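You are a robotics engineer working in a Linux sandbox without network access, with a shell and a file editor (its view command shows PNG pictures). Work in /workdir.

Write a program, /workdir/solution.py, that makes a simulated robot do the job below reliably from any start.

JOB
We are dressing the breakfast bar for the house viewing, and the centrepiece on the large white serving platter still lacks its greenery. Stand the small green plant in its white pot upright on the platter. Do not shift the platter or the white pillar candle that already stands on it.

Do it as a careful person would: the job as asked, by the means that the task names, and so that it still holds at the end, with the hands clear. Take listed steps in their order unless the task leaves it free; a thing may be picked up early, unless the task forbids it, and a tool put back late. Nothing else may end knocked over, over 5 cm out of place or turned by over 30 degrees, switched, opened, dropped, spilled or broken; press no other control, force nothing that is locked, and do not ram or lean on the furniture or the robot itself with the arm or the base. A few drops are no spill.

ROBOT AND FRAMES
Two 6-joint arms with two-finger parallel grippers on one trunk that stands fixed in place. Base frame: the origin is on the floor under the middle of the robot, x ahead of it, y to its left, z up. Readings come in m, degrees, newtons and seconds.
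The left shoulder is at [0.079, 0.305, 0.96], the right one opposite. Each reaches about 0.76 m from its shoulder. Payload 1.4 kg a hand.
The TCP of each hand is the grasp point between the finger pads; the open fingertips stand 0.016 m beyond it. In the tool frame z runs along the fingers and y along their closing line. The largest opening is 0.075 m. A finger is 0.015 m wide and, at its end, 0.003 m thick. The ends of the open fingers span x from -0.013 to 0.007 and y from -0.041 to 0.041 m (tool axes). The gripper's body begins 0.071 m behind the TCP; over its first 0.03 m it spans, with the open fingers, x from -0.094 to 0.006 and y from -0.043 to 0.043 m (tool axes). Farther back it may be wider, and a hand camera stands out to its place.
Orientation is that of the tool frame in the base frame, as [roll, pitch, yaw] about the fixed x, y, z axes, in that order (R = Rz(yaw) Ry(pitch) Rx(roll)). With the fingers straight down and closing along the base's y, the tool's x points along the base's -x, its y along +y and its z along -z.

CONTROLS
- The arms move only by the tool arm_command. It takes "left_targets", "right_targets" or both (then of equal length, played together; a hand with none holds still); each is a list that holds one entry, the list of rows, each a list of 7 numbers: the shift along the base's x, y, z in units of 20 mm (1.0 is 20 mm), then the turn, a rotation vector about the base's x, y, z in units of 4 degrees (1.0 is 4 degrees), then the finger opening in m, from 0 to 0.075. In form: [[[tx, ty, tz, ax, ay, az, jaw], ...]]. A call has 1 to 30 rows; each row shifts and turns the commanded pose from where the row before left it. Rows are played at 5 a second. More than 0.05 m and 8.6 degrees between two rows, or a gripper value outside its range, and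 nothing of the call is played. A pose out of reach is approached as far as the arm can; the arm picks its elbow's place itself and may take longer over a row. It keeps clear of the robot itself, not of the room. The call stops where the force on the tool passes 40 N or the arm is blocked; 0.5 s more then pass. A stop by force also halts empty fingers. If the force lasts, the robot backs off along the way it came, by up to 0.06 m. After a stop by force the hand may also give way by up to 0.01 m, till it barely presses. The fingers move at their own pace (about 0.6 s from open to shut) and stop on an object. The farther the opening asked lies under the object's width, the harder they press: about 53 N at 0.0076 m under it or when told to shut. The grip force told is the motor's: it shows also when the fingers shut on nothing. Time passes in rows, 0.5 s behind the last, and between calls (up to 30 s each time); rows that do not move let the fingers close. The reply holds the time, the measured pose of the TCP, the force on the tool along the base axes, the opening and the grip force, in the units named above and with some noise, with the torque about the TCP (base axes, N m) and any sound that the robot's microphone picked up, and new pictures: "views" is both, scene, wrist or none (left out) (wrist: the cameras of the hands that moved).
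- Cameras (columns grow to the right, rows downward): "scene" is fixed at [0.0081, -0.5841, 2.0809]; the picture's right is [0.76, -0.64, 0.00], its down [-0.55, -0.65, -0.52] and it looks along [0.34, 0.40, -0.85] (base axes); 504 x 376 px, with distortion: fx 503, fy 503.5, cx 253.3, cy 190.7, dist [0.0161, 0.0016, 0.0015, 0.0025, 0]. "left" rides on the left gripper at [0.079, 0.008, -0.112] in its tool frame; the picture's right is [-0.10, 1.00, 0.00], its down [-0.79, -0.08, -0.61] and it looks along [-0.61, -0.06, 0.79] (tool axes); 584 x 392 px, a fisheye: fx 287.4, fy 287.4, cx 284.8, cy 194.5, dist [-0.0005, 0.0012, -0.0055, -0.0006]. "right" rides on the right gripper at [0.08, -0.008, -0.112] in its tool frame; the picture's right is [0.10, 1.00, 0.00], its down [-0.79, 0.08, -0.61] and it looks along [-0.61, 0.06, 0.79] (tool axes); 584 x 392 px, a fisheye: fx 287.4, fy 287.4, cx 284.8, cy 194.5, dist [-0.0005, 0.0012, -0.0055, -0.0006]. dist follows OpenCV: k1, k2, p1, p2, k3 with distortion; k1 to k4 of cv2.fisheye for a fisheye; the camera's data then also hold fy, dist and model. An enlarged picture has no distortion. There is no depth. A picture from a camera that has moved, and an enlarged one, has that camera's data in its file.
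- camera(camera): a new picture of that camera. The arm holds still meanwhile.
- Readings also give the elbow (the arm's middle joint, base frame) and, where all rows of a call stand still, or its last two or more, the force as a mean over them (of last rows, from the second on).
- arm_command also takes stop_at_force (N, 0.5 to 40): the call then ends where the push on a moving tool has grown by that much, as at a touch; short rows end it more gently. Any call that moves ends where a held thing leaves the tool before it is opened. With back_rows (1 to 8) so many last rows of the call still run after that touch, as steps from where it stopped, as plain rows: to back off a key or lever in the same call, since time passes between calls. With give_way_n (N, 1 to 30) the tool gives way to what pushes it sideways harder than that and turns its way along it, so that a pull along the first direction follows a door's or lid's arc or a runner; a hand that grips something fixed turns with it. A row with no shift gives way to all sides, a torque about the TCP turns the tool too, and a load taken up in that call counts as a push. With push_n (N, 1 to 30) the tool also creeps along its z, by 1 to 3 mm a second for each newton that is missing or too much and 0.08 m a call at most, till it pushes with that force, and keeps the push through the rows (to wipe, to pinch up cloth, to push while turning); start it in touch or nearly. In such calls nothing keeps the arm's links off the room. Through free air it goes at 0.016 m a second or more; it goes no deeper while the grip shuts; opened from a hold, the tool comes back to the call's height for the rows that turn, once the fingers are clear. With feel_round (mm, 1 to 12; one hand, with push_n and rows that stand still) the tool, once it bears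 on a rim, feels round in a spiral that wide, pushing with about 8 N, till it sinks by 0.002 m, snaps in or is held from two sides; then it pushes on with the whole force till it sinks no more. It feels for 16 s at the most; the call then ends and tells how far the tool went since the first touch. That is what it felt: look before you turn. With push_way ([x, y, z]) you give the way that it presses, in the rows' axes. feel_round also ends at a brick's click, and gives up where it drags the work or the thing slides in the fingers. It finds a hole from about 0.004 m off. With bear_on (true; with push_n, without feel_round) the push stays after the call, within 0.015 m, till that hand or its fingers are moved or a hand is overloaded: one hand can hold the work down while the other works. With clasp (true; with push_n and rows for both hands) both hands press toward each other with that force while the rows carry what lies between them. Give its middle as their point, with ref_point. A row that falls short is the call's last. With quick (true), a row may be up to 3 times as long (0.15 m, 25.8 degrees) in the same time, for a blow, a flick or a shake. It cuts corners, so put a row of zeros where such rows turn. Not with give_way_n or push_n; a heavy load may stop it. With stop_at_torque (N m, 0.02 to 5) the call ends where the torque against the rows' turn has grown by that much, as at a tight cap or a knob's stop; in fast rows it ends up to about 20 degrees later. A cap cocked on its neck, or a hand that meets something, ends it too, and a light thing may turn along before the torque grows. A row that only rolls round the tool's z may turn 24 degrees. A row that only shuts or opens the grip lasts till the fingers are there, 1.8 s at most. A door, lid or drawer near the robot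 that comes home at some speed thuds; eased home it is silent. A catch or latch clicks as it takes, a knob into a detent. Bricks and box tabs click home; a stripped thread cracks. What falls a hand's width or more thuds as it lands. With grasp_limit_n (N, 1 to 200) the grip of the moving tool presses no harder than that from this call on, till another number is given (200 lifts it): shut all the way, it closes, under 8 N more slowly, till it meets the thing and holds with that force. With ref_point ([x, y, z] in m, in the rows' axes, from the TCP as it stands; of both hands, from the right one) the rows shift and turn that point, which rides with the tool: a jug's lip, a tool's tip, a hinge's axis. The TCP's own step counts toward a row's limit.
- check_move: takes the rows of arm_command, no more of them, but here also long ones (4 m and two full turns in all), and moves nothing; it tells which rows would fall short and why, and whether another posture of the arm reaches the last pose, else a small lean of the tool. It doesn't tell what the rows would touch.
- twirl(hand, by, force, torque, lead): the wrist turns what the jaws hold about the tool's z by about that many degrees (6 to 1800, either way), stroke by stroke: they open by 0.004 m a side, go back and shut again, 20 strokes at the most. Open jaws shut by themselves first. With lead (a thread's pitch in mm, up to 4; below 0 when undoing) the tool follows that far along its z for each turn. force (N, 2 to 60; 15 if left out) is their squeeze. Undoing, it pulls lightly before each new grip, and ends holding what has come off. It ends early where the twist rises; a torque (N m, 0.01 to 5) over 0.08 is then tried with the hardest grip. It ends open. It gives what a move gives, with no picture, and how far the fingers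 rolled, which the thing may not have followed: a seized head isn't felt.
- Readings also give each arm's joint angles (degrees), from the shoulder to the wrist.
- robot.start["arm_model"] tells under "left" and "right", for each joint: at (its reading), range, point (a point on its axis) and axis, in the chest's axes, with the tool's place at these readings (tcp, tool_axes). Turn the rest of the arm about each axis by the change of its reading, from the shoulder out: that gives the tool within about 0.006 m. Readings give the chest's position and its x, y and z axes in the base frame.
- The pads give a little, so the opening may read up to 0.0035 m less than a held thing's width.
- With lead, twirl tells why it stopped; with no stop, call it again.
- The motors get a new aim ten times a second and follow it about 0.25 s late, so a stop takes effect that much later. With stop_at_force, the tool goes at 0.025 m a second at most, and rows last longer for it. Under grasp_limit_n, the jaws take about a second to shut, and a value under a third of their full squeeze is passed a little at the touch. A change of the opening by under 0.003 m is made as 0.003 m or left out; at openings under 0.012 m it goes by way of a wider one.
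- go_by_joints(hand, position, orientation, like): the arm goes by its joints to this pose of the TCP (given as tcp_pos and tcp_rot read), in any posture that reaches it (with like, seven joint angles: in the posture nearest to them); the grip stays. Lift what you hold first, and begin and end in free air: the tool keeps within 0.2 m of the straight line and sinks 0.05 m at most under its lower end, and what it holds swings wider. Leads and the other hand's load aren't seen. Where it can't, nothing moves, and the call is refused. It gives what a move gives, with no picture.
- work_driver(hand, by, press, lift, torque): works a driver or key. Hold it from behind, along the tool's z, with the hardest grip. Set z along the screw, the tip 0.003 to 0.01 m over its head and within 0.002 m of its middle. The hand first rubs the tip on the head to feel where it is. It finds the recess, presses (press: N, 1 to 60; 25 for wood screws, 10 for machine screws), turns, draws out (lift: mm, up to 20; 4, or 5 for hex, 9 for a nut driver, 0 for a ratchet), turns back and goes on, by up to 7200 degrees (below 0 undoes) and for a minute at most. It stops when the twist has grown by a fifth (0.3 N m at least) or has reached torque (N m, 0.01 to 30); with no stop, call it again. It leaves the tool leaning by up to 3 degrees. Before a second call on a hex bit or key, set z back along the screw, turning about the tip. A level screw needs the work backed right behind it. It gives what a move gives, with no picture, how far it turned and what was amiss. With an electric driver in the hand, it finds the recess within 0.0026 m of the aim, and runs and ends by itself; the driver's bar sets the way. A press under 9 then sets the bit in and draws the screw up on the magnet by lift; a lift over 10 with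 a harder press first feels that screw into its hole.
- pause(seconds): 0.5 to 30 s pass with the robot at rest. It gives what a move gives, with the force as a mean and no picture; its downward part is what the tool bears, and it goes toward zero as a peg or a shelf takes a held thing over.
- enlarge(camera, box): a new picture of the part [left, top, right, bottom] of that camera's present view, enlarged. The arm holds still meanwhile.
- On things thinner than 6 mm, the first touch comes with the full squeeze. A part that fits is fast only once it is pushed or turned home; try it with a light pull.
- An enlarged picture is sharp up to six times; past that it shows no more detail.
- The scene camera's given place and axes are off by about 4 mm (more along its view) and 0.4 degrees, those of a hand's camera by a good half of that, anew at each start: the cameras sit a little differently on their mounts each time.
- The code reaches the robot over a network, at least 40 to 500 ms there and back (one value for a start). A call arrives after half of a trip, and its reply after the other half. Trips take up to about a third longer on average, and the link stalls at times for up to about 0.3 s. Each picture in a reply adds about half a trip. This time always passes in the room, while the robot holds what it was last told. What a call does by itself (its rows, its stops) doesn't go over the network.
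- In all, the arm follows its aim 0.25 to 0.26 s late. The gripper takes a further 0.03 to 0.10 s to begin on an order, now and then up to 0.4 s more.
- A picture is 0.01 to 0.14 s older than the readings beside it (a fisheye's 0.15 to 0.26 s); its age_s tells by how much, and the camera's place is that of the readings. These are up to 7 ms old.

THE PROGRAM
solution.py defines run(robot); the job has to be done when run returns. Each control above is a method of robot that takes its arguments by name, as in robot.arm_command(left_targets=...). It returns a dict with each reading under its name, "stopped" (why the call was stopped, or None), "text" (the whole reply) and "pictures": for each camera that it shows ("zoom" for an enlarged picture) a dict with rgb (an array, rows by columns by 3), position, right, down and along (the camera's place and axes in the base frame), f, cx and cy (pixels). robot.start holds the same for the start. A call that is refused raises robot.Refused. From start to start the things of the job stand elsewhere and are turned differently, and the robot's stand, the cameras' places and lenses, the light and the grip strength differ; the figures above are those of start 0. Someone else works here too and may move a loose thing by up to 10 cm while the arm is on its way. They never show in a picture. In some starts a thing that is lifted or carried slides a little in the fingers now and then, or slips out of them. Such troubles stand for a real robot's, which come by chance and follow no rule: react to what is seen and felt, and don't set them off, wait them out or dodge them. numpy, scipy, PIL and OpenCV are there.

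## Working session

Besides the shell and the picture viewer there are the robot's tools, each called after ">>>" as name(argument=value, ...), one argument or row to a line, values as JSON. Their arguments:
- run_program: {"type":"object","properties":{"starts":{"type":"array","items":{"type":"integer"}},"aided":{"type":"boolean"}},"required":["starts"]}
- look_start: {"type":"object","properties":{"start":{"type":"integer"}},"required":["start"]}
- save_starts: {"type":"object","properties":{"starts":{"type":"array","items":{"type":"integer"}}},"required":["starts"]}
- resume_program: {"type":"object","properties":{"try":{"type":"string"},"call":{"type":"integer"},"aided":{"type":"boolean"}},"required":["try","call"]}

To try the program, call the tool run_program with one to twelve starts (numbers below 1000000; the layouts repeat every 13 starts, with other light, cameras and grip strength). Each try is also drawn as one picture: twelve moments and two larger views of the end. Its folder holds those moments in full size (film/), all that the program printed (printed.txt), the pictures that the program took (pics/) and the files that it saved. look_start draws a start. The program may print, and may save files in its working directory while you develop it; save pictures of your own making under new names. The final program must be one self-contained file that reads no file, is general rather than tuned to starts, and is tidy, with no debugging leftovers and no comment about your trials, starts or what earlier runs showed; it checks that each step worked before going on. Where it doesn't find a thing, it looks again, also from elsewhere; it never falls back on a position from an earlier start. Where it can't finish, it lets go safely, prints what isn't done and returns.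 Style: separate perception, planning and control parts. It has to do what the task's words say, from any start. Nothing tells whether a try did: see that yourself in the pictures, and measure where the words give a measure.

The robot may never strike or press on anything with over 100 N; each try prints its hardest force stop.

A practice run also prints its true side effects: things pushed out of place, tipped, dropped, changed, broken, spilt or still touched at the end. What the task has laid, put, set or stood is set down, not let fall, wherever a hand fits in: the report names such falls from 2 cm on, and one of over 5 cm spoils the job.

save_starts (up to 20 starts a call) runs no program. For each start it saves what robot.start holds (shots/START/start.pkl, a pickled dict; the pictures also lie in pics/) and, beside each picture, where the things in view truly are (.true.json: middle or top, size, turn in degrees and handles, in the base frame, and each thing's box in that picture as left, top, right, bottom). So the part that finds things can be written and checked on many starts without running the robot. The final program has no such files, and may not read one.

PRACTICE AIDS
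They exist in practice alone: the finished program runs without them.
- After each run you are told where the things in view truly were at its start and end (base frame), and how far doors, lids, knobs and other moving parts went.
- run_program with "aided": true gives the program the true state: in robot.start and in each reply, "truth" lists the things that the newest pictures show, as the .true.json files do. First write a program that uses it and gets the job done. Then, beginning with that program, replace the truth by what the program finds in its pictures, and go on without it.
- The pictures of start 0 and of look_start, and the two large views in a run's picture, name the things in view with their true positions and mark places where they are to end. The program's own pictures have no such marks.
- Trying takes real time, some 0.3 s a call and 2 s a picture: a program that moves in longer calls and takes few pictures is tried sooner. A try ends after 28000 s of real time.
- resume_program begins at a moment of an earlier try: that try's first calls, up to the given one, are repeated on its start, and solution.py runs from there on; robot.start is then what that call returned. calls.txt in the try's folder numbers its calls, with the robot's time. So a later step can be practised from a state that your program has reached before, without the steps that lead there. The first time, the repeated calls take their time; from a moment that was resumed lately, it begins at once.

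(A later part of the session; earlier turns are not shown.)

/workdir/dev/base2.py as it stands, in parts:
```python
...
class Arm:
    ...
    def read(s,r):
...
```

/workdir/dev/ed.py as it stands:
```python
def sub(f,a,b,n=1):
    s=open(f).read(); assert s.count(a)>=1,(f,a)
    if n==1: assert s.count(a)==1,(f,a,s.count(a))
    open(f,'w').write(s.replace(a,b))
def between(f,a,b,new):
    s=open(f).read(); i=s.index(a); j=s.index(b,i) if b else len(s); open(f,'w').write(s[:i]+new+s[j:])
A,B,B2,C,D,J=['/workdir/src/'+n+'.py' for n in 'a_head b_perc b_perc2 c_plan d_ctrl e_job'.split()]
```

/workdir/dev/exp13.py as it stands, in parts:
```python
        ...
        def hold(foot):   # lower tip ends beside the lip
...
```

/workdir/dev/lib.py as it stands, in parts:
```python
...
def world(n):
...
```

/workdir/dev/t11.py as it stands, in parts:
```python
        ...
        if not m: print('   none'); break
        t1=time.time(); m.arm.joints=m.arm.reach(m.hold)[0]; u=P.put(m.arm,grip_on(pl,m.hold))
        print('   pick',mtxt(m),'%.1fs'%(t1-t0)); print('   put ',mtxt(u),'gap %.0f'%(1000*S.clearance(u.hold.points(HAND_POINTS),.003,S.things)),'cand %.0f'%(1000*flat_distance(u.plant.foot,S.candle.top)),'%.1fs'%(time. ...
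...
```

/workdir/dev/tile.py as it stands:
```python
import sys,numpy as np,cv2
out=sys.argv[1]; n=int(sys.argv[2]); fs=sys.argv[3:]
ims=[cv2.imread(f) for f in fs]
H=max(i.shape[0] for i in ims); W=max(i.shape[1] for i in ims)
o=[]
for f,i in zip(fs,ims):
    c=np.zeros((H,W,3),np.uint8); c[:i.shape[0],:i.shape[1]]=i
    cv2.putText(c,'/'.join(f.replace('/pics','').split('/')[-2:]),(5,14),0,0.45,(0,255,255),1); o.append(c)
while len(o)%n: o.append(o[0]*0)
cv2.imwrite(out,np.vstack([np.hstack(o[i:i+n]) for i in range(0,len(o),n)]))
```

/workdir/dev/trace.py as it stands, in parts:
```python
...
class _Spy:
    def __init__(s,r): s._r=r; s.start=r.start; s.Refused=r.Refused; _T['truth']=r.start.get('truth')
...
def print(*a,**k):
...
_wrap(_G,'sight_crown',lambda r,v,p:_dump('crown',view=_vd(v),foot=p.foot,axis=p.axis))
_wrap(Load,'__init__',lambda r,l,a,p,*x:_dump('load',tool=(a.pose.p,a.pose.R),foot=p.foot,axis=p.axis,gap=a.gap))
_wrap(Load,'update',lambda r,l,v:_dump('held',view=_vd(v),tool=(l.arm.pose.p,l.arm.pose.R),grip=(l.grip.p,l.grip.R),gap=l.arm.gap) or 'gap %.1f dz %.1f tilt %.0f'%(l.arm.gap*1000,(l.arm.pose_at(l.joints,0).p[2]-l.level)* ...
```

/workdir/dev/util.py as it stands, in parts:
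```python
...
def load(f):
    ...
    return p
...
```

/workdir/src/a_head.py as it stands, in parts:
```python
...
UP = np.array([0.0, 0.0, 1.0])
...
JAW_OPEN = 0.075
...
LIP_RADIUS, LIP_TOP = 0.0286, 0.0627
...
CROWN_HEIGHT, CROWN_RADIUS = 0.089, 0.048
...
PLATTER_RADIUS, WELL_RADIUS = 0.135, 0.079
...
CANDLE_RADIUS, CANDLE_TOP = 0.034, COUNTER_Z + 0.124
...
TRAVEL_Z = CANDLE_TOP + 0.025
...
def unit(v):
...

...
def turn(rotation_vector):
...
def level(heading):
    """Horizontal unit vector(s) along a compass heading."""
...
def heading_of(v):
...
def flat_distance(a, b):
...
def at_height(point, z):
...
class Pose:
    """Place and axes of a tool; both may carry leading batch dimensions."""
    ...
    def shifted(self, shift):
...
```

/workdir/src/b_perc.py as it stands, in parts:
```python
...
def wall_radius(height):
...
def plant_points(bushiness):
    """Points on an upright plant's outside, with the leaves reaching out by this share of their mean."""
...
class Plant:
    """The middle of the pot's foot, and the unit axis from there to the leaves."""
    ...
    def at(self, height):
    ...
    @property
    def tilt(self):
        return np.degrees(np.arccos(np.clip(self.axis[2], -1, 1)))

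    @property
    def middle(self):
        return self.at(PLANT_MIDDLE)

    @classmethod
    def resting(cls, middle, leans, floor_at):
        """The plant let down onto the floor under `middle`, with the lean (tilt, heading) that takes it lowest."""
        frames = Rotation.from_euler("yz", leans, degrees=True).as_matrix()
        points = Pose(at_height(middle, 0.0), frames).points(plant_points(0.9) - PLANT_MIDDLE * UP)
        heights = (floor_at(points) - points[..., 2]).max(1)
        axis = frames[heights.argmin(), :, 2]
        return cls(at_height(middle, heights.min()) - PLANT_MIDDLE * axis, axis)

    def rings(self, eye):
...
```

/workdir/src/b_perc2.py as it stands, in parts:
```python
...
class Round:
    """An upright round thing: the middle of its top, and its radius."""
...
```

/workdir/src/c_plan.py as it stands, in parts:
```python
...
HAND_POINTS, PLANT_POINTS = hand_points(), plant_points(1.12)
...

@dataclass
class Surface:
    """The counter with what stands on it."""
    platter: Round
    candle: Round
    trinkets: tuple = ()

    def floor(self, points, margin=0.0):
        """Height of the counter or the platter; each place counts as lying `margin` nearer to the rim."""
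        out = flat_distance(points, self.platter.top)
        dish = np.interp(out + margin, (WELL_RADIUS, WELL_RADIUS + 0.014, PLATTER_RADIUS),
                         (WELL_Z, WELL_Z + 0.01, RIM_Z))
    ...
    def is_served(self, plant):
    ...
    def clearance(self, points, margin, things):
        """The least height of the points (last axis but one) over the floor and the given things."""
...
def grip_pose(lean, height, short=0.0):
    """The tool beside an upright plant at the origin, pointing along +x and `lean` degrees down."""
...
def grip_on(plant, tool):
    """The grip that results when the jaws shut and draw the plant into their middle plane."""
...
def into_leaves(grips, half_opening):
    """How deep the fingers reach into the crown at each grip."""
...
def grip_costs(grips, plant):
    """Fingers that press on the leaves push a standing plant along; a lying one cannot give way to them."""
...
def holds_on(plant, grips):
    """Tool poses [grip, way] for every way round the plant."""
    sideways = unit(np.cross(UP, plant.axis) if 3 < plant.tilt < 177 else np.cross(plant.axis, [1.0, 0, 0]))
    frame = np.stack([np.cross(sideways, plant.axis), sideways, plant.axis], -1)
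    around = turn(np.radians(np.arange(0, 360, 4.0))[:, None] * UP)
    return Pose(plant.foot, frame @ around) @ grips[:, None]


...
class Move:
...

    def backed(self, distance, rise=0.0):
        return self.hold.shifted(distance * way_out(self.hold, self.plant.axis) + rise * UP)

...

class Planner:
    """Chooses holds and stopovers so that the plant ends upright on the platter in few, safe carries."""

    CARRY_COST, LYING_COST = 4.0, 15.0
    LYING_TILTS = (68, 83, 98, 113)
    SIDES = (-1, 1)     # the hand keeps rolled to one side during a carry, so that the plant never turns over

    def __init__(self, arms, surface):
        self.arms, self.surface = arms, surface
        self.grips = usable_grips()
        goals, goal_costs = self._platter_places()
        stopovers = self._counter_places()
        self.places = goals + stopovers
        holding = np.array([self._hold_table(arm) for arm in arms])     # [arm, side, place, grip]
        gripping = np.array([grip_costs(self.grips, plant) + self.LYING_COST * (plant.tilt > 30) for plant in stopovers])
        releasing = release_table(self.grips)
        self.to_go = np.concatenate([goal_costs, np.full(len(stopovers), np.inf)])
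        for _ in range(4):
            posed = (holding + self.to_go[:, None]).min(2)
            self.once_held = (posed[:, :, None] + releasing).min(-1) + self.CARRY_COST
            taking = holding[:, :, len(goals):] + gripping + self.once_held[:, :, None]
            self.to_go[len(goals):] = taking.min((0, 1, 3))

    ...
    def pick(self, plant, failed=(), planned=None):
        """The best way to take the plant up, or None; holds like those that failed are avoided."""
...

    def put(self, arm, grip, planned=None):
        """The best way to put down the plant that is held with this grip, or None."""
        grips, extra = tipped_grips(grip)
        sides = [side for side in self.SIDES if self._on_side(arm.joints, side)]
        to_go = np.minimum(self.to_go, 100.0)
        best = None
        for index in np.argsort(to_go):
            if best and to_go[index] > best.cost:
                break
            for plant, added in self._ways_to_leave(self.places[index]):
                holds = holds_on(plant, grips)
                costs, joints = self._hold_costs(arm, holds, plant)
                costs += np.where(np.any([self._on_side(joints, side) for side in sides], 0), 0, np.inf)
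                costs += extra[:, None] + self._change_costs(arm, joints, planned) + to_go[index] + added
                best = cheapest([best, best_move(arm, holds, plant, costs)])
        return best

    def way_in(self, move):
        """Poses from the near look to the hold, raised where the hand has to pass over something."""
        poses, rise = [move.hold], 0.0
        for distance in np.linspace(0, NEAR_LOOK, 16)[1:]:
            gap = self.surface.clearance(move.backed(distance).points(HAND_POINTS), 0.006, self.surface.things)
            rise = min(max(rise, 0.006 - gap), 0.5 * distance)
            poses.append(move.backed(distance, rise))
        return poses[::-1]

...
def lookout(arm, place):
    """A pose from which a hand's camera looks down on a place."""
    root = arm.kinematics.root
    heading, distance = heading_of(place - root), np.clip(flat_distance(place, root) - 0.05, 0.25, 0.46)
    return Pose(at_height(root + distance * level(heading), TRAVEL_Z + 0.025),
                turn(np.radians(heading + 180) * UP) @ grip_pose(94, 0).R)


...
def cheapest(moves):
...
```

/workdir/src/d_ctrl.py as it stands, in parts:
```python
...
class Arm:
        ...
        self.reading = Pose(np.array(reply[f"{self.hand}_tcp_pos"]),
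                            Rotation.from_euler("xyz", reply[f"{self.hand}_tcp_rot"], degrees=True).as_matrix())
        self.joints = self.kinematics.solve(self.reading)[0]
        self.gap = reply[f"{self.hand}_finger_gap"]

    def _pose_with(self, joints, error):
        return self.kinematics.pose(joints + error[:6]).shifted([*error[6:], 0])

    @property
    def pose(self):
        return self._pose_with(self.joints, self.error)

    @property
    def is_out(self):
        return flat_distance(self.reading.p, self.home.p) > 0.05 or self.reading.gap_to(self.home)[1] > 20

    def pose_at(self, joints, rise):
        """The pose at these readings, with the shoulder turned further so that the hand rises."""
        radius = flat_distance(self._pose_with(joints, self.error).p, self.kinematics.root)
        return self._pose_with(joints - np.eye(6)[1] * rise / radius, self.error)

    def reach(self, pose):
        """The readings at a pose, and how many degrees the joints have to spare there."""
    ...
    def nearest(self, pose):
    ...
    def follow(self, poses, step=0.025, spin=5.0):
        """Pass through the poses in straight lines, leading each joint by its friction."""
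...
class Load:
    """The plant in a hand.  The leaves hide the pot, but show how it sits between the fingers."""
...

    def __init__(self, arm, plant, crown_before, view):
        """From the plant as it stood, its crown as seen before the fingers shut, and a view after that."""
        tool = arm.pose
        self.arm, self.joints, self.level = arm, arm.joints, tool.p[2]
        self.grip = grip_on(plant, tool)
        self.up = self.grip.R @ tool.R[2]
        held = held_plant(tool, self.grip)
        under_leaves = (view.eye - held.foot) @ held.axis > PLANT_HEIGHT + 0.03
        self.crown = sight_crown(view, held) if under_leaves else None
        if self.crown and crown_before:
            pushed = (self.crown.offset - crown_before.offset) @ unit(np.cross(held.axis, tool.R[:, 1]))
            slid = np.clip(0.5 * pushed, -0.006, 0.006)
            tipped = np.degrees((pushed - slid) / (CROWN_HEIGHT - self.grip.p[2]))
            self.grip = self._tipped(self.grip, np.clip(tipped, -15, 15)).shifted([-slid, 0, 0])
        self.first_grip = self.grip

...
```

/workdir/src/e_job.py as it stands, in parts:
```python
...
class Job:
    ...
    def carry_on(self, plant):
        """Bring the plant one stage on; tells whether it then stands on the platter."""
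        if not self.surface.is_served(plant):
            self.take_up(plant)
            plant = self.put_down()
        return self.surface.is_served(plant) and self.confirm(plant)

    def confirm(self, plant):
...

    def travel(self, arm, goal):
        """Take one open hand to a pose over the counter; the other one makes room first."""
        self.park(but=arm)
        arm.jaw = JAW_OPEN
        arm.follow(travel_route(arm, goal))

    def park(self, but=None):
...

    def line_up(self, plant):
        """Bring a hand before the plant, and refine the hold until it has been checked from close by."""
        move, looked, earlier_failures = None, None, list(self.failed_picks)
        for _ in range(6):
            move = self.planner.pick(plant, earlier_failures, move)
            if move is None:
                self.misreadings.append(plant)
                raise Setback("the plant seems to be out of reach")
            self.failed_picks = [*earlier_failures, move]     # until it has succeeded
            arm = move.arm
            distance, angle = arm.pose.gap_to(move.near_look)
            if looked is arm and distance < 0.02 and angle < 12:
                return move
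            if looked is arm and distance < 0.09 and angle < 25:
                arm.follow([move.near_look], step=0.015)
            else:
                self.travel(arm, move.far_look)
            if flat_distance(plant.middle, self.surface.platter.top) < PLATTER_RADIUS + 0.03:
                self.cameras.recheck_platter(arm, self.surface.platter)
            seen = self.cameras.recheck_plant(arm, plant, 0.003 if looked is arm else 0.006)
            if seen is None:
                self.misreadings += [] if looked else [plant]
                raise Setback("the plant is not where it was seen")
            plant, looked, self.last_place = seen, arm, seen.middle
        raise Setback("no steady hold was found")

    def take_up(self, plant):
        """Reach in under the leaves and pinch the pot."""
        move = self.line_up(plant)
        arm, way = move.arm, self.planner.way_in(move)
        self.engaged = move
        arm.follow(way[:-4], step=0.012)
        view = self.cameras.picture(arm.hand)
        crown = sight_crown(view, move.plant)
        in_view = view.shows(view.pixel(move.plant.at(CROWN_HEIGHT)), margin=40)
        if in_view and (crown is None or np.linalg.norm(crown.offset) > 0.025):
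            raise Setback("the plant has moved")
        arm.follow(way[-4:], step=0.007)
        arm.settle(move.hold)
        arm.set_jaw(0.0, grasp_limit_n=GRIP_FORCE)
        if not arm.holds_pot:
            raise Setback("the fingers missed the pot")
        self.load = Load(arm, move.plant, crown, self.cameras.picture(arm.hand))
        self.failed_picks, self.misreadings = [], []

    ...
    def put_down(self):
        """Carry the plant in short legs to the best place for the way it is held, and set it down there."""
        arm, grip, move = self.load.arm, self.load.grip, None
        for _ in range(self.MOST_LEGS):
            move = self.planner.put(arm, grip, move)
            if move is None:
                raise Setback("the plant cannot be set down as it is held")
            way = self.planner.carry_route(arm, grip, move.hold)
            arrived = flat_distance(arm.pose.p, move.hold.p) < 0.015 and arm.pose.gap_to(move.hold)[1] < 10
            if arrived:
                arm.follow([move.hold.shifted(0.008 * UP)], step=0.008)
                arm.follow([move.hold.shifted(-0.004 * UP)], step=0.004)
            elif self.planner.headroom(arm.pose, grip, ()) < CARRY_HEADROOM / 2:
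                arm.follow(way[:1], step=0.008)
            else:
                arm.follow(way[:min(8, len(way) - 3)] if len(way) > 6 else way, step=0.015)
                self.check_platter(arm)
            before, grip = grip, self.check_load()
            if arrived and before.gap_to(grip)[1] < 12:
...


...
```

```bash
cd /workdir && grep -nE "sight_plant|pick|>>>|MOVED" runs/027_start141/trace.txt | cut -c1-175 | head -60; ls runs/027_start141 | grep ov | head -40 | tr '\n' ' '
```

```text
4:  6   6s sight_plant 0.69 0.91 n32 (518 211) tilt 0/-133 | true 517 210 z0 yaw -106 tilt 0
6:  7   6s pick l lean 43 h 40 s 4 hd 56 roll 0 slack 23 cost 12.8 (518 211) tilt 0/-133
7: 11  24s sight_plant 0.45 0.91 n1 (518 210) tilt 0/-60 | true 517 210 z0 yaw -106 tilt 0
9: 11  24s pick l lean 43 h 40 s 4 hd 56 roll -0 slack 23 cost 12.0 (518 210) tilt 0/-60
32: 32  54s sight_plant 0.79 0.97 n32 (474 50) tilt 0/-142 | true 474 47 z0 yaw -131 tilt 0
33: 32  54s pick r lean 43 h 40 s 4 hd -24 roll -0 slack 14 cost 8.3 (474 50) tilt 0/-142
34: 38  81s sight_plant 0.01 0.17 n1 (477 51) tilt 0/-127 | true 601 -4 z-15 yaw 19 tilt 77
35: 38  81s >>> Trying again: the plant is not where it was seen.
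36: 40  81s sight_plant 0.85 0.86 n32 (600 -2) tilt 74/169 | true 601 -4 z-15 yaw 19 tilt 77
37: 40  81s pick l lean 55 h 30 s 4 hd -33 roll -21 slack 2 cost 41.6 (600 -2) tilt 74/169
40: 47 108s sight_plant 0.23 0.35 n5 (610 8) tilt 73/173 | true 601 -4 z-15 yaw 19 tilt 77
41: 47 108s >>> Trying again: the plant is not where it was seen.
42: 52 123s sight_plant 0.85 0.88 n32 (600 -2) tilt 74/169 | true 601 -4 z-15 yaw 19 tilt 77
43: 52 123s pick l lean 55 h 30 s 4 hd -33 roll -21 slack 2 cost 43.9 (600 -2) tilt 74/169
46: 57 137s sight_plant 0.29 0.41 n5 (610 13) tilt 74/169 | true 601 -4 z-15 yaw 19 tilt 77
47: 57 137s >>> Trying again: the plant is not where it was seen.
48: 62 152s sight_plant 0.85 0.88 n32 (600 -2) tilt 74/169 | true 601 -4 z-15 yaw 19 tilt 77
49: 62 152s pick l lean 55 h 30 s 4 hd -33 roll -21 slack 2 cost 45.8 (600 -2) tilt 74/169
51: 67 166s sight_plant 0.38 0.55 n5 (603 1) tilt 74/169 | true 601 -4 z-15 yaw 19 tilt 77
53: 67 166s pick l lean 55 h 32 s 4 hd -36 roll -24 slack 3 cost 48.7 (603 1) tilt 74/169
54: 70 169s sight_plant 0.42 0.69 n5 (597 2) tilt 74/150 | true 601 -4 z-15 yaw 19 tilt 77
56: 70 169s pick none
57: 70 169s >>> Trying again: the plant seems to be out of reach.
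58: 72 169s sight_plant 0.69 0.88 n32 (605 7) tilt 75/169 | true 601 -4 z-15 yaw 19 tilt 77
59: 76 185s sight_plant 0.85 0.88 n32 (600 -2) tilt 74/169 | true 601 -4 z-15 yaw 19 tilt 77
60: 76 185s pick l lean 55 h 28 s 4 hd -31 roll -23 slack 3 cost 42.8 (600 -2) tilt 74/169
63: 81 199s sight_plant 0.28 0.35 n5 (610 2) tilt 72/-179 | true 601 -4 z-15 yaw 19 tilt 77
64: 81 199s >>> Trying again: the plant is not where it was seen.
65: 83 199s sight_plant 0.75 0.81 n32 (599 -3) tilt 76/171 | true 601 -4 z-15 yaw 19 tilt 77
66: 87 216s sight_plant 0.86 0.90 n32 (600 -2) tilt 74/169 | true 601 -4 z-15 yaw 19 tilt 77
69: 91 227s sight_plant 0.69 0.84 n32 (610 -3) tilt 73/174 | true 601 -4 z-15 yaw 19 tilt 77
72: 97 251s sight_plant 0.60 0.79 n32 (607 -79) tilt 80/124 | true 601 -4 z-15 yaw 19 tilt 77
73: 97 251s pick r lean 46 h 37 s 4 hd -28 roll 33 slack 9 cost 21.5 (607 -79) tilt 80/124
76:104 276s sight_plant 0.22 0.21 n5 (614 -71) tilt 81/136 | true 601 -4 z-15 yaw 19 tilt 77
77:104 276s >>> Trying again: the plant is not where it was seen.
78:106 276s sight_plant 0.84 0.83 n32 (600 -2) tilt 74/169 | true 601 -4 z-15 yaw 19 tilt 77
79:110 290s sight_plant 0.85 0.83 n32 (600 -2) tilt 74/169 | true 601 -4 z-15 yaw 19 tilt 77
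82:114 302s sight_plant 0.68 0.83 n32 (604 -2) tilt 73/177 | true 601 -4 z-15 yaw 19 tilt 77
85:120 325s sight_plant 0.33 0.81 n32 (617 5) tilt 72/-164 | true 601 -4 z-15 yaw 19 tilt 77
88:124 332s sight_plant 0.36 0.54 n32 (557 -21) tilt 157/43 | true 601 -4 z-15 yaw 19 tilt 77
91:128 339s sight_plant 0.34 0.43 n32 (590 -32) tilt 95/104 | true 601 -4 z-15 yaw 19 tilt 77
94:135 360s sight_plant 0.34 0.90 n32 (568 -9) tilt 61/-164 | true 601 -4 z-15 yaw 19 tilt 77
97:139 368s sight_plant 0.63 0.81 n32 (608 -6) tilt 73/180 | true 601 -4 z-15 yaw 19 tilt 77
98:139 368s pick l lean 55 h 28 s 4 hd -31 roll -23 slack 3 cost 45.0 (600 -2) tilt 74/169
101:146 394s sight_plant 0.19 0.17 n5 (602 -1) tilt 75/178 | true 601 -4 z-15 yaw 19 tilt 77
102:146 394s >>> Trying again: the plant is not where it was seen.
103:151 409s sight_plant 0.86 0.90 n32 (600 -2) tilt 74/169 | true 601 -4 z-15 yaw 19 tilt 77
106:155 421s sight_plant 0.70 0.84 n32 (608 -2) tilt 73/176 | true 601 -4 z-15 yaw 19 tilt 77
109:161 445s sight_plant 0.63 0.79 n32 (602 -73) tilt 81/125 | true 601 -4 z-15 yaw 19 tilt 77
110:161 445s pick r lean 49 h 28 s 4 hd -28 roll 34 slack 20 cost 18.8 (602 -73) tilt 81/125
113:168 469s sight_plant 0.27 0.24 n5 (609 -74) tilt 79/136 | true 601 -4 z-15 yaw 19 tilt 77
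114:168 469s >>> Trying again: the plant is not where it was seen.
115:170 469s sight_plant 0.85 0.90 n32 (600 -2) tilt 74/169 | true 601 -4 z-15 yaw 19 tilt 77
116:174 484s sight_plant 0.85 0.89 n32 (600 -2) tilt 74/169 | true 601 -4 z-15 yaw 19 tilt 77
119:178 496s sight_plant 0.68 0.86 n32 (606 -3) tilt 73/176 | true 601 -4 z-15 yaw 19 tilt 77
122:184 520s sight_plant 0.32 0.74 n32 (619 4) tilt 72/-164 | true 601 -4 z-15 yaw 19 tilt 77
125:188 526s sight_plant 0.36 0.52 n32 (560 -22) tilt 157/43 | true 601 -4 z-15 yaw 19 tilt 77
128:192 534s sight_plant 0.29 0.43 n32 (581 -34) tilt 94/124 | true 601 -4 z-15 yaw 19 tilt 77
131:199 555s sight_plant 0.33 0.84 n32 (559 -9) tilt 61/-162 | true 601 -4 z-15 yaw 19 tilt 77
134:203 563s sight_plant 0.55 0.77 n32 (609 -7) tilt 75/-179 | true 601 -4 z-15 yaw 19 tilt 77
ov011_01.png ov038_02.png ov045_03.png ov047_04.png ov047_05.png ov055_06.png ov057_07.png ov057_08.png ov057_09.png ov065_10.png ov067_11.png ov067_12.png ov070_13.png ov070_14.png ov070_15.png ov079_16.png ov081_17.png ov081_18.png ov081_19.png ov090_20.png ov091_21.png ov091_22.png ov091_23.png ov096_24.png ov097_25.png ov097_26.png ov097_27.png ov102_28.png ov104_29.png ov104_30.png ov104_31.png ov113_32.png ov114_33.png ov114_34.png ov114_35.png ov119_36.png ov120_37.png ov120_38.png ov120_39.png ov122_40.png 
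```

```bash
cd /workdir && cat dev/lib.py dev/t13.py
```

```text
import json,pickle,glob,sys,time,os
_src=''.join(open(f).read() for f in sorted(glob.glob('/workdir/src/*.py')))
exec(compile(_src,'src','exec'))
np.set_printoptions(precision=3,suppress=True,linewidth=170)
def loadp(f):
    p=json.load(open(f.replace('.png','.json'))); p['rgb']=cv2.imread(f)[:,:,::-1].copy(); return p
def loadv(f): return View(loadp(f))
def startof(n): return pickle.load(open(f'/workdir/shots/{n}/start.pkl','rb'))
def crop(view,c,half,pts=(),size=300,label=''):
    u=view.pixel(c); k=size/2/(half*view.scale(c)); M=np.array([[k,0,size/2-k*u[0]],[0,k,size/2-k*u[1]]])
    im=cv2.warpAffine(np.ascontiguousarray(view.rgb[:,:,::-1]),M,(size,size),flags=cv2.INTER_CUBIC)
    for P,col in zip(pts,((0,0,255),(255,255,0),(0,255,255))):
        for a in view.pixel(P)@M[:,:2].T+M[:,2]: cv2.circle(im,(int(round(a[0])),int(round(a[1]))),1,col,-1)
    cv2.putText(im,label,(3,12),0,.4,(0,255,255),1)
    return im
def sheet(ims,n,f='/workdir/dev/t.png'):
    ims=list(ims)
    while len(ims)%n: ims.append(ims[0]*0)
    cv2.imwrite(f,np.vstack([np.hstack(ims[i:i+n]) for i in range(0,len(ims),n)]))
LAY={0:(.641,.074,164,.57,-.17),1:(.669,.183,-171,.57,-.07),2:(.42,.138,-64,.52,-.12),3:(.443,.053,-173,.57,-.22),4:(.488,.301,-138,.57,-.07),5:(.479,.115,0,.57,-.17),6:(.548,.048,170,.52,-.22),7:(.547,.161,84,.57,-.17),8:(.481,.025,-147,.57,-.22),9:(.472,.019,-92,.57,-.27),10:(.433,.135,95,.57,-.12),11:(.515,.202,-106,.57,-.17),12:(.542,.068,-18,.57,-.27)}
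class Fake:
    def __init__(s,n): s.start=startof(n)
def world(n):
    x,y,yaw,px,py=LAY[n]; r=Fake(n); arms=[Arm(r,h) for h in HANDS]
    S=Surface(Round(np.array([px,py,RIM_Z]),PLATTER_RADIUS),Round(np.array([px,py-.048,CANDLE_TOP]),CANDLE_RADIUS),(Round(np.array([px+.09,py+.36,TRINKET_TOP]),.019),))
    return arms,S,Plant(np.array([x,y,.9])-.008*level(np.array(yaw)),UP)
def gtxt(g): return 'lean %.0f h %.0f s %.0f'%(np.degrees(np.arctan2(-g.R[2,2],g.R[0,2])),g.p[2]*1000,-g.p[0]*1000)
def mtxt(m):
    q,sl=m.arm.reach(m.hold); z=m.hold.R[:,2]
    return '%s %s hd %.0f pitch %.0f roll %.0f j6 %.0f slack %.0f cost %.1f at (%.3f %.3f) tilt %.0f/%.0f'%(m.arm.hand[0],gtxt(grip_on(m.plant,m.hold)),heading_of(z),np.degrees(np.arcsin(-z[2])),np.degrees(np.arcsin(m.hold.R[2,1])),np.degrees(q[5]),sl,m.cost,*m.plant.foot[:2],m.plant.tilt,heading_of(m.plant.axis))
from lib import *
arms,S,pl=world(0); P=Planner(arms,S); a=arms[0]
for z in (.925,.96):
  print('z',z,[(p,max([round(r,3) for r in np.arange(.4,.85,.005) if a.reach(Pose(at_height(a.kinematics.root+r*level(-25.),z),turn(np.radians(155)*UP)@grip_pose(180-p,0).R))[1]>1.5],default=0).item()) for p in (30,40,50,60,70,80,90)])
print('radius from left shoulder at heading -22; columns: standing, then lying heading relative to radial 0..330')
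for r in (.45,.5,.54,.57,.6,.62,.64,.67,.7,.73):
    mid=a.kinematics.root+r*level(-22.); row=[]
    for le in [[(0,0)]]+[[(74,-22+h)] for h in range(0,360,30)]:
        m=P.pick(Plant.resting(mid,le,S.floor))
        row.append('%s%4.0f/%2.0f'%(m.arm.hand[0],np.degrees(np.arctan2(-grip_on(m.plant,m.hold).R[2,2],grip_on(m.plant,m.hold).R[0,2])),m.cost) if m else '   --   ')
    print('%.2f'%r,' '.join(row))
```

```bash
cd /workdir/dev && python3 t13.py; python3 tile.py t.png 3 ../runs/027_start141/ov047_04.png ../runs/027_start141/ov057_07.png ../runs/027_start141/ov081_17.png
```

```text
z 0.925 [(30, 0.695), (40, 0.655), (50, 0.615), (60, 0.57), (70, 0.52), (80, 0.48), (90, 0.43)]
z 0.96 [(30, 0.685), (40, 0.645), (50, 0.6), (60, 0.55), (70, 0.505), (80, 0.46), (90, 0.4)]
radius from left shoulder at heading -22; columns: standing, then lying heading relative to radial 0..330
0.45 r  46/10 l-160/28 l-160/28 l  34/21 l  40/13 l  40/12 l  40/12 l  40/12 l  40/12 l  40/12 l  40/13 r  40/15 r  37/15
0.50 l  43/12 l-160/28 l-160/28 l  34/24 l  40/13 l  40/13 l  40/13 l  49/14 l  40/13 l  40/13 l  40/14 r  37/18 r  34/18
0.54 l  43/12 l-150/28 l-150/28 l  34/28 l  37/14 l  37/13 l  49/15 l  52/23 l  46/15 l  37/13 l  37/15 r  37/23 r  34/24
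0.57 l  43/14 l-150/28 l-150/28 l-150/29 l  34/16 l  40/15 l  52/19 l  52/33 l  52/19 l  40/15 l  34/16 l-150/28 l-150/28
0.60 l  46/16 l-150/28 l-150/28 l-150/29 l  34/19 l  40/18 l  52/27    --    l  52/27 l  40/18 l  34/19 l-150/29 l-150/28
0.62 l  49/21 l-150/28 l-150/28 l-150/30 l  34/21 l  37/21 l  55/39    --    l  55/39 l  37/21 l  34/21 l-150/29 l-150/28
0.64 l  52/30 l-150/29 l-150/29 l-150/31 l-160/37 l  34/26 l  55/55    --    l  55/55 l  34/26 l-150/34 l-150/30 l-150/29
0.67    --    r-150/39 l-150/31 l-150/32    --       --       --       --       --       --    l-160/43 l-150/32 l-150/31
0.70    --       --    l-150/36 l-150/35    --       --       --       --       --       --       --    l-150/35 l-150/36
0.73    --       --       --       --       --       --       --       --       --       --       --       --       --   
```

View /workdir/dev/t.png

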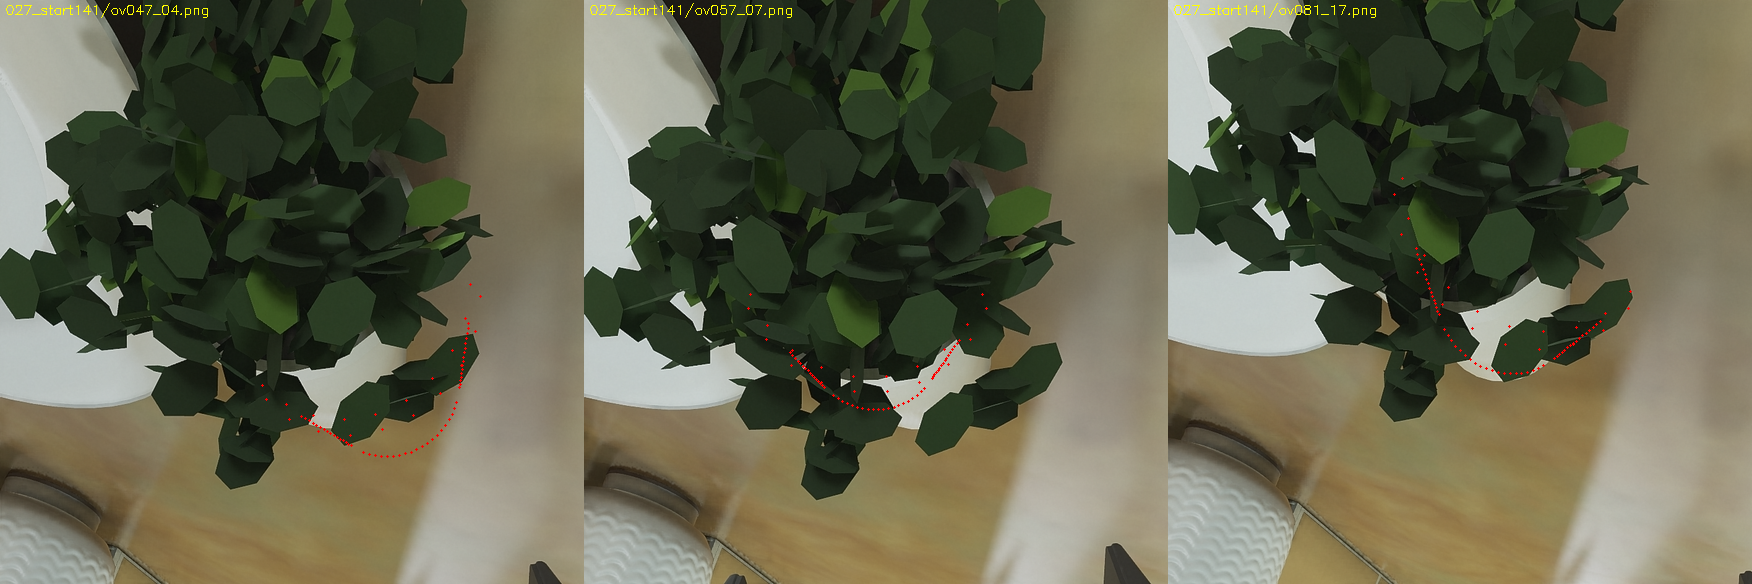

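```bash
cd /workdir/dev && cat > t14.py <<'E'
from lib import *
for h in (.028,.034,.04,.046):
    print(h,[(l,round(1000*float(into_leaves(grip_pose(l,h,.004),wall_radius(.04))),1)) for l in range(34,56,3)])
print([(l,round(1000*float(into_leaves(grip_pose(l,.04,0),wall_radius(.04))),1)) for l in range(-170,40,10)])
E
python3 t14.py; grep -h "pick " ../runs/02[5-7]_start*/trace.txt | grep -E "tilt (0|1|2)/" | awk '{print $6,$8}' | sort | uniq -c | sort -rn | head -20
```

```text
0.028 [(34, 0.0), (37, 0.0), (40, 0.0), (43, 0.0), (46, 0.0), (49, 0.0), (52, 4.3), (55, 8.3)]
0.034 [(34, 0.0), (37, 0.0), (40, 0.0), (43, 0.0), (46, 3.3), (49, 6.4), (52, 9.2), (55, 11.3)]
0.04 [(34, 0.0), (37, 0.0), (40, 2.2), (43, 5.1), (46, 7.5), (49, 10.1), (52, 12.0), (55, 14.1)]
0.046 [(34, 1.4), (37, 4.4), (40, 7.3), (43, 9.9), (46, 11.5), (49, 13.6), (52, 15.0), (55, 16.4)]
[(-170, 7.5), (-160, 0.0), (-150, 0.0), (-140, 0.0), (-130, 0.0), (-120, 0.0), (-110, 0.0), (-100, 0.0), (-90, 0.0), (-80, 0.0), (-70, 0.0), (-60, 0.0), (-50, 0.0), (-40, 0.0), (-30, 0.0), (-20, 0.0), (-10, 0.0), (0, 0.0), (10, 0.0), (20, 0.0), (30, 0.0)]
     24 43 40
     10 46 40
      9 49 38
      8 49 41
      8 49 39
      7 46 42
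      4 52 35
      3 46 45
      2 49 30
      1 55 30
      1 52 39
      1 46 46
      1 46 41
      1 43 47
      1 43 44
```

```bash
cd /workdir && for d in runs/02[5-7]_start*; do python3 - $d <<'P'
import re,sys
L=open(sys.argv[1]+'/trace.txt').read().split('\n'); out=[]; pick=None; cur=None
for l in L:
    m=re.search(r'pick (\w) lean (\S+) h (\S+) .* tilt (\d+)/',l)
    if m: pick=m.groups()
    m=re.search(r'settle',l)
    if m: cur='wait'
    m=re.search(r'set_jaw gap (\S+)',l)
    if m and cur=='wait': cur=[pick,m[1]]
    m=re.search(r' release .*z(\S+) yaw \S+ tilt (\d+)',l)
    if m and isinstance(cur,list): out.append('%s/%s%s g%s->%s'%(cur[0][1],cur[0][2],'L' if int(cur[0][3])>30 else '',cur[1],m[2])); cur=None
print(sys.argv[1][-8:],' | '.join(out))
P
done
```

```text
5_start1 49/41 g53.9->66 | 46/42L g53.2->62 | 46/42L g59.6->66 | 46/42L g64.5->68 | 46/42L g63.1->67 | 40/46L g55.3->2
start101 43/40L g54.3->10
start109 49/38 g52.0->0 | -160/40L g56.8->70 | 46/42L g53.0->4
start110 46/42 g51.0->4
start111 55/32L g50.9->5
start112 46/42 g51.5->2 | 46/39L g54.4->7
start113 49/38 g54.0->5
start114 49/38 g50.5->2
start115 49/30 g47.2->0 | 49/38 g51.5->76 | 10/40L g52.9->72 | 46/42L g48.1->78 | 46/42L g51.7->6
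start117 -150/41L g53.4->74 | 52/36L g48.4->9
start118 46/45 g55.2->4
5_start8 49/38L g49.9->61 | 20/40L g52.7->91 | 10/40L g54.6->93 | -160/42L g57.0->95 | 49/40L g52.7->12
6_start1 49/41 g55.0->4
start109 37/41L g52.5->71 | 40/40L g52.5->7
start112 43/40 g53.3->2
start115 43/40 g50.9->2 | 43/40 g50.8->8
start130 55/30 g41.2->4 | 43/40 g52.6->5
start131 49/39 g52.4->71 | 40/38L g52.8->7
start132 43/40 g53.2->5
6_start8 43/40 g51.8->4
start135 46/40 g53.3->4
start136 46/40 g51.9->5
start137 43/40 g52.5->4 | 43/40 g51.0->6
start138 37/43L g53.3->8
start140 43/40 g51.2->4
start141 43/40 g51.5->3 | 52/30L g45.7->13 | -150/40L g55.9->76 | -160/40L g55.8->70 | 43/36L g51.5->7
start143 52/39 g43.6->10 | 37/42L g52.2->64 | 49/28L g48.2->79 | 49/28L g51.4->76 | 49/28L g50.0->10
start144 49/41 g56.1->8
```

```bash
cd /workdir/dev && cat > e1.py <<'E'
from ed import *
sub(B,'''    @classmethod
    def resting(''','''    @property
    def frame(self):
        sideways = unit(np.cross(UP, self.axis) if 3 < self.tilt < 177 else np.cross(self.axis, [1.0, 0, 0]))
        return Pose(self.foot, np.stack([np.cross(sideways, self.axis), sideways, self.axis], -1))

    @classmethod
    def resting(''')
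between(C,'''    sideways = unit(np.cross(UP, plant.axis) if''','''

@dataclass
class Move''','''    spins = turn(np.radians(np.arange(0, 360, 4.0))[:, None] * UP)
    return Pose(plant.foot, plant.frame.R @ spins) @ grips[:, None]


def radial_hand(heading, pitch):
    """Orientation of a hand that points along a heading and `pitch` degrees down, straight edges underneath."""
    return turn(np.radians(heading + 180) * UP) @ grip_pose(180 - pitch, 0).R


def hook_on(plant, hand):
    """The pose, for a hand of this orientation, in which the fingers' straight edges bear on the leaves."""
    points, crown = plant_points(0.9), plant.at(CROWN_HEIGHT)
    leaves = (plant.frame.points(points[points[:, 2] > LIP_TOP]) - crown) @ hand
    touched = leaves[leaves[:, 0].argmin()]
    return Pose(crown + hand @ [touched[0] + 0.005, 0.0, touched[2]], hand)
''')
sub(C,'''                turn(np.radians(heading + 180) * UP) @ grip_pose(94, 0).R)''','''                radial_hand(heading, 86))''')
sub(C,'''    return Pose(at_height(root + distance * level(heading), TRAVEL_Z + 0.025),
                radial_hand(heading, 86))''','''    return Pose(at_height(root + distance * level(heading), TRAVEL_Z + 0.025), radial_hand(heading, 86))''')
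sub(C,'''    def backed(self, distance, rise=0.0):''','''    @property
    def is_firm(self):
        """A lying plant that is taken from its crown's side hides its pot, and its leaves are in the way."""
        return self.plant.tilt < 30 or self.hold.R[:, 2] @ self.plant.axis > -np.sin(np.radians(47))

    def backed(self, distance, rise=0.0):''')
sub(C,'''class Planner:
''','''@dataclass
class Rake:
    """One arm's way to draw the plant nearer: it hooks its fingers over the leaves and pulls."""
    arm: object
    hook: Pose
    pull: np.ndarray
    cost: float


class Planner:
''')
sub(C,'''    LYING_TILTS = (68, 83, 98, 113)
''','''    LYING_TILTS = (68, 83, 98, 113)
    RAKE_STROKE = 0.085
''')
sub(C,'''        gripping = np.array([grip_costs(self.grips, plant) + self.LYING_COST * (plant.tilt > 30) for plant in stopovers])
''','''        gripping = np.array([grip_costs(self.grips, plant) + self.LYING_COST * (plant.tilt > 30)
                             for plant in stopovers])
''')
sub(C,'''        self.places = goals + stopovers
''','''        self.places = goals + stopovers
        self.is_goal = np.arange(len(self.places)) < len(goals)
''')
sub(C,'''    def put(self, arm, grip, planned=None):
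        """The best way to put down the plant that is held with this grip, or None."""''','''    def put(self, arm, grip, firm, planned=None):
        """The best way to put down the plant that is held with this grip, or None.

        Unless the grip is firm, the counter is preferred to the platter, so that the plant is taken anew.
        """''')
sub(C,'''        to_go = np.minimum(self.to_go, 100.0)
''','''        to_go = np.minimum(self.to_go, 100.0) + (0.0 if firm else self.LYING_COST) * self.is_goal
''')
sub(C,'''    def way_in(self, move):''','''    def rake(self, plant):
        """The best way to draw the plant nearer over the bare counter, or None."""
        rakes, crown = [], plant.at(CROWN_HEIGHT)
        for arm in self.arms:
            heading = heading_of(crown - arm.kinematics.root)
            for pitch in range(10, 60, 5):
                hook = hook_on(plant, radial_hand(heading, pitch))
                for swerve in (0, -15, 15, -30, 30):
                    pull = -self.RAKE_STROKE * level(heading + swerve)
                    if arm.reach(hook)[1] > 1.5 and self._is_free_to_rake(plant, hook, pull):
                        rakes.append(Rake(arm, hook, pull, abs(swerve) - pitch))
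        return cheapest(rakes)

    def _is_free_to_rake(self, plant, hook, pull):
        """Does the hand pass over everything, and the plant keep its distance from things and the counter's edge?"""
        surface, shifts = self.surface, np.linspace(0, 1, 8)[:, None, None] * pull
        candle = Round(surface.candle.top, CANDLE_RADIUS + 0.035)
        if surface.clearance(hook.points(HAND_POINTS) + shifts, 0.01, (candle, *surface.trinkets)).min() < 0.006:
            return False
        way = np.array([plant.at(0.02), plant.at(CROWN_HEIGHT)]) + shifts * (1.8 if plant.tilt < 30 else 1.0)
        for thing in (surface.platter, *surface.trinkets):
            room = flat_distance(way, thing.top).min(1) - thing.radius
            if room[0] < 0 or room.min() < min(room[0], CROWN_RADIUS + 0.005):
                return False
        return way[..., 0].min() > surface.platter.top[0] - PLATTER_RADIUS - 0.02

    def way_in(self, move):''')
sub(D,'''    def __init__(self, arm, plant, crown_before, view):
        """From the plant as it stood, its crown as seen before the fingers shut, and a view after that."""
        tool = arm.pose
        self.arm, self.joints, self.level = arm, arm.joints, tool.p[2]
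        self.grip = grip_on(plant, tool)
''','''    def __init__(self, move, crown_before, view):
        """From the move that took it, its crown as seen before the fingers shut, and a view after that."""
        arm, tool = move.arm, move.arm.pose
        self.arm, self.joints, self.level = arm, arm.joints, tool.p[2]
        self.is_firm = move.is_firm and 2 * wall_radius(0.015) < arm.gap < 2 * LIP_RADIUS
        self.grip = grip_on(move.plant, tool)
''')
sub(J,'Load(arm, move.plant, crown, self','Load(move, crown, self')
sub(J,'self.planner.put(arm, grip, move)','self.planner.put(arm, grip, self.load.is_firm, move)')
sub(J,'''        if not self.surface.is_served(plant):
            self.take_up(plant)
''','''        if not self.surface.is_served(plant):
            if self.draw_nearer(plant):
                return False
            self.take_up(plant)
''')
sub(J,'''    def line_up(self, plant):''','''    def draw_nearer(self, plant):
        """Rake in a plant that offers no firm hold where it is, or that picks keep failing at; tells if it did."""
        move = self.planner.pick(plant, self.failed_picks)
        if move and move.is_firm and len(self.failed_picks) < 3:
            return False
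        rake = self.planner.rake(plant)
        if rake is None:
            return False
        arm, self.failed_picks, self.misreadings = rake.arm, [], []
        self.travel(arm, arm.nearest(rake.hook.shifted(0.035 * UP)), opening=0.035)
        arm.follow([rake.hook], step=0.007)
        self.last_place = plant.middle + rake.pull
        arm.follow([rake.hook.shifted(rake.pull)], step=0.007)
        self.park()
        return True

    def line_up(self, plant):''')
sub(J,'''    def travel(self, arm, goal):
        """Take one open hand to a pose over the counter; the other one makes room first."""
        self.park(but=arm)
        arm.jaw = JAW_OPEN
''','''    def travel(self, arm, goal, opening=JAW_OPEN):
        """Take one empty hand to a pose over the counter; the other one makes room first."""
        self.park(but=arm)
        arm.jaw = opening
''')
E
python3 e1.py && sed -i 's/P.put(m.arm,grip_on(pl,m.hold))/P.put(m.arm,grip_on(pl,m.hold),True)/' t11.py && sed -i "s/_wrap(Load,'__init__',lambda r,l,a,p,\*x:_dump('load',tool=(a.pose.p,a.pose.R),foot=p.foot,axis=p.axis,gap=a.gap))/_wrap(Load,'__init__',lambda r,l,*x:'firm %s'%l.is_firm)\n_wrap(Planner,'rake',lambda r,s,p:str(r and '%s pitch %.0f hook %s pull %s'%(r.arm.hand[0],np.degrees(np.arcsin(-r.hook.R[2,2])),r.hook.p*1000,r.pull*1000))+_pl(p))/" trace.py && cat > t15.py <<'E'
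from lib import *
for n in (0,1,9):
  arms,S,pl=world(n); P=Planner(arms,S); a=arms[0]
  for hd in (-30,-22,0):
    print('layout',n,'heading',hd)
    for r in (.54,.6,.64,.67,.7,.73):
        mid=a.kinematics.root+r*level(float(hd)); row=[]
        for le in [[(0,0)]]+[[(74,hd+h)] for h in range(0,360,45)]:
            k=P.rake(Plant.resting(mid,le,S.floor))
            row.append('%s%2.0f/%3.0f'%(k.arm.hand[0],np.degrees(np.arcsin(-k.hook.R[2,2])),k.cost+np.degrees(np.arcsin(-k.hook.R[2,2]))) if k else '  --   ')
        print('%.2f'%r,mid[:2].round(2),' '.join(row))
E
python3 t15.py
```

```text
layout 0 heading -30
0.54 [0.53 0.03] l50/ 15 l50/  0 l50/  0 l55/ -0 l55/ -0 l55/ -0 l55/ -0 l55/ -0 l50/ -0
0.60 [0.58 0.  ] l35/ -0 l35/ -0 l40/  0 l40/  0 l45/  0 l50/  0 l45/  0 l40/  0 l35/ -0
0.64 [ 0.61 -0.02] l30/ -0 l30/ -0 l25/  0   --      --    l40/  0 l35/ -0   --      --   
0.67 [ 0.64 -0.03] l20/  0 l20/ 15   --      --      --    l35/ 15   --      --      --   
0.70 [ 0.67 -0.05] l15/ 15 l10/ 15   --      --    l20/ 30 l25/ 15   --      --    l15/ 30
0.73 [ 0.69 -0.06]   --      --      --      --    l15/ 30 l20/ 15   --      --      --   
layout 0 heading -22
0.54 [0.56 0.1 ] l50/ -0 l50/ -0 l50/ -0 l55/ -0 l55/  0 l55/ -0 l55/ -0 l55/ -0 l50/  0
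0.60 [0.62 0.08] l35/ -0 l40/  0 l40/  0 l40/  0 l45/  0 l50/ -0 l45/  0 l40/  0 l40/  0
0.64 [0.65 0.06] l30/ -0 l30/ -0 l30/  0 l35/ -0 l40/  0 l40/  0 l40/  0 l35/ -0 l30/ -0
0.67 [0.68 0.05] l20/  0 l20/  0 l20/  0 l25/  0 l30/ -0 l35/ -0 l30/ -0 l25/  0 l20/  0
0.70 [0.71 0.04] l15/  0 l15/  0 l15/  0 l15/  0 l25/  0 l30/ -0 l25/  0 l15/  0 l15/  0
0.73 [0.74 0.03]   --      --      --      --    l20/  0 l20/  0 l20/  0   --      --   
layout 0 heading 0
0.54 [0.6 0.3] l50/  0 l50/  0 l50/  0 l55/ -0 l55/  0 l55/ -0 l55/  0 l55/ -0 l50/  0
0.60 [0.66 0.3 ] l35/ -0 l40/  0 l40/ -0 l40/  0 l45/  0 l50/  0 l45/  0 l40/  0 l40/  0
0.64 [0.7 0.3] l30/ -0 l30/ -0 l30/ -0 l35/ -0 l40/  0 l40/  0 l40/  0 l35/ -0 l30/ -0
0.67 [0.73 0.3 ] l20/  0 l20/  0 l20/  0 l25/  0 l30/ -0 l35/ -0 l30/ -0 l25/  0 l20/  0
0.70 [0.76 0.3 ] l15/  0 l15/  0 l15/  0 l15/  0 l25/  0 l30/ -0 l25/  0 l15/  0 l15/  0
0.73 [0.79 0.3 ]   --      --      --      --    l20/  0 l20/  0 l20/  0   --      --   
layout 1 heading -30
0.54 [0.53 0.03]   --      --      --      --      --      --      --      --      --   
0.60 [ 0.58 -0.  ]   --      --      --      --      --      --      --      --      --   
0.64 [ 0.61 -0.02]   --      --      --      --      --      --      --      --      --   
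0.67 [ 0.64 -0.04]   --      --      --      --      --      --      --      --      --   
0.70 [ 0.67 -0.05]   --      --      --      --      --      --      --      --      --   
0.73 [ 0.69 -0.07]   --      --      --      --      --      --      --      --      --   
layout 1 heading -22
0.54 [0.56 0.1 ] l50/ -0 l50/ -0 l50/ -0 l50/ -0 l55/  0 l55/ -0 l55/ -0   --      --   
0.60 [0.62 0.08] l35/ -0 l35/ 15 l35/ -0   --      --    l50/ 15   --      --      --   
0.64 [0.65 0.06] l25/ 15 l30/ -0   --      --    l35/ 30 l40/ 15   --      --    l25/ 30
0.67 [0.68 0.05] l20/ 30 l20/ 15 l20/ 30 l25/ 30   --    l35/ 15   --      --    l20/ 30
0.70 [0.71 0.04] l15/ 30   --    l15/ 30   --      --    l30/ 30 l20/ 30   --      --   
0.73 [0.74 0.03]   --      --      --      --      --      --      --      --      --   
layout 1 heading 0
0.54 [0.6 0.3] l50/  0 l50/  0 l50/  0 l55/ -0 l55/  0 l55/ -0 l55/  0 l55/ -0 l50/  0
0.60 [0.66 0.3 ]   --      --    l40/ -0 l40/  0   --      --    l45/  0 l40/  0   --   
0.64 [0.7 0.3]   --      --      --      --      --      --      --      --      --   
0.67 [0.73 0.3 ]   --      --      --      --      --      --      --      --      --   
0.70 [0.76 0.3 ]   --      --      --      --      --      --      --      --      --   
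0.73 [0.79 0.3 ]   --      --      --      --    l20/ 30   --      --      --      --   
layout 9 heading -30
0.54 [0.53 0.03] l50/ 15 l50/  0 l50/  0 l55/ -0 l55/ -0 l55/ -0 l55/ -0 l55/ -0 l50/ -0
0.60 [0.58 0.  ] l35/ -0 l40/  0 l40/  0 l40/  0 l45/  0 l50/  0 r50/ -0 r50/  0 r45/  0
0.64 [ 0.61 -0.02] r35/ -0 r35/ -0 r35/ -0 l35/  0 l40/  0 l40/  0 r45/  0 r45/  0 l30/ -0
0.67 [ 0.64 -0.03] l20/  0 l20/  0 r30/ -0 l25/  0 l30/ -0 l35/ -0 r40/  0 l25/  0 l20/  0
0.70 [ 0.67 -0.05] l15/  0 l15/  0 l15/  0 l15/  0 l25/  0 l30/ -0 l25/  0 l15/  0 l15/  0
0.73 [ 0.69 -0.06] r20/ 15   --      --    r20/ 30 l20/  0 l20/  0 l20/  0 r30/ 30 r25/ 30
layout 9 heading -22
0.54 [0.56 0.1 ] l50/ -0 l50/ -0 l50/ -0 l55/ -0 l55/  0 l55/ -0 l55/ -0 l55/ -0 l50/  0
0.60 [0.62 0.08] l35/ -0 l40/  0   --    l40/  0 l45/  0 l50/ -0   --    l40/  0 l40/  0
0.64 [0.65 0.06] l30/ -0 l30/ 15 r15/ 30   --    l40/  0 r25/  0 r30/ 15   --      --   
0.67 [0.68 0.05] r15/  0 l20/ 15   --      --      --    l35/ -0 r25/ 30 r20/ 30   --   
0.70 [0.71 0.04]   --      --      --      --      --    r15/  0 r20/  0   --      --   
0.73 [0.74 0.03]   --      --      --      --      --      --    r15/  0   --      --   
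layout 9 heading 0
0.54 [0.6 0.3] l50/  0 l50/  0 l50/  0 l55/ -0 l55/  0 l55/ -0 l55/  0 l55/ -0 l50/  0
0.60 [0.66 0.3 ] l35/ -0 l40/  0 l40/ -0 l40/  0 l45/  0 l50/  0 l45/  0 l40/  0 l40/  0
0.64 [0.7 0.3] l30/ -0 l30/ -0 l30/ -0 l35/ -0 l40/  0 l40/  0 l40/  0 l35/ -0 l30/ -0
0.67 [0.73 0.3 ] l20/  0 l20/  0 l20/  0 l25/  0 l30/ -0 l35/ -0 l30/ -0 l25/  0 l20/  0
0.70 [0.76 0.3 ] l15/  0 l15/  0 l15/  0 l15/  0 l25/  0 l30/ -0 l25/  0 l15/  0 l15/  0
0.73 [0.79 0.3 ]   --      --      --      --    l20/  0 l20/  0 l20/  0   --      --   
```

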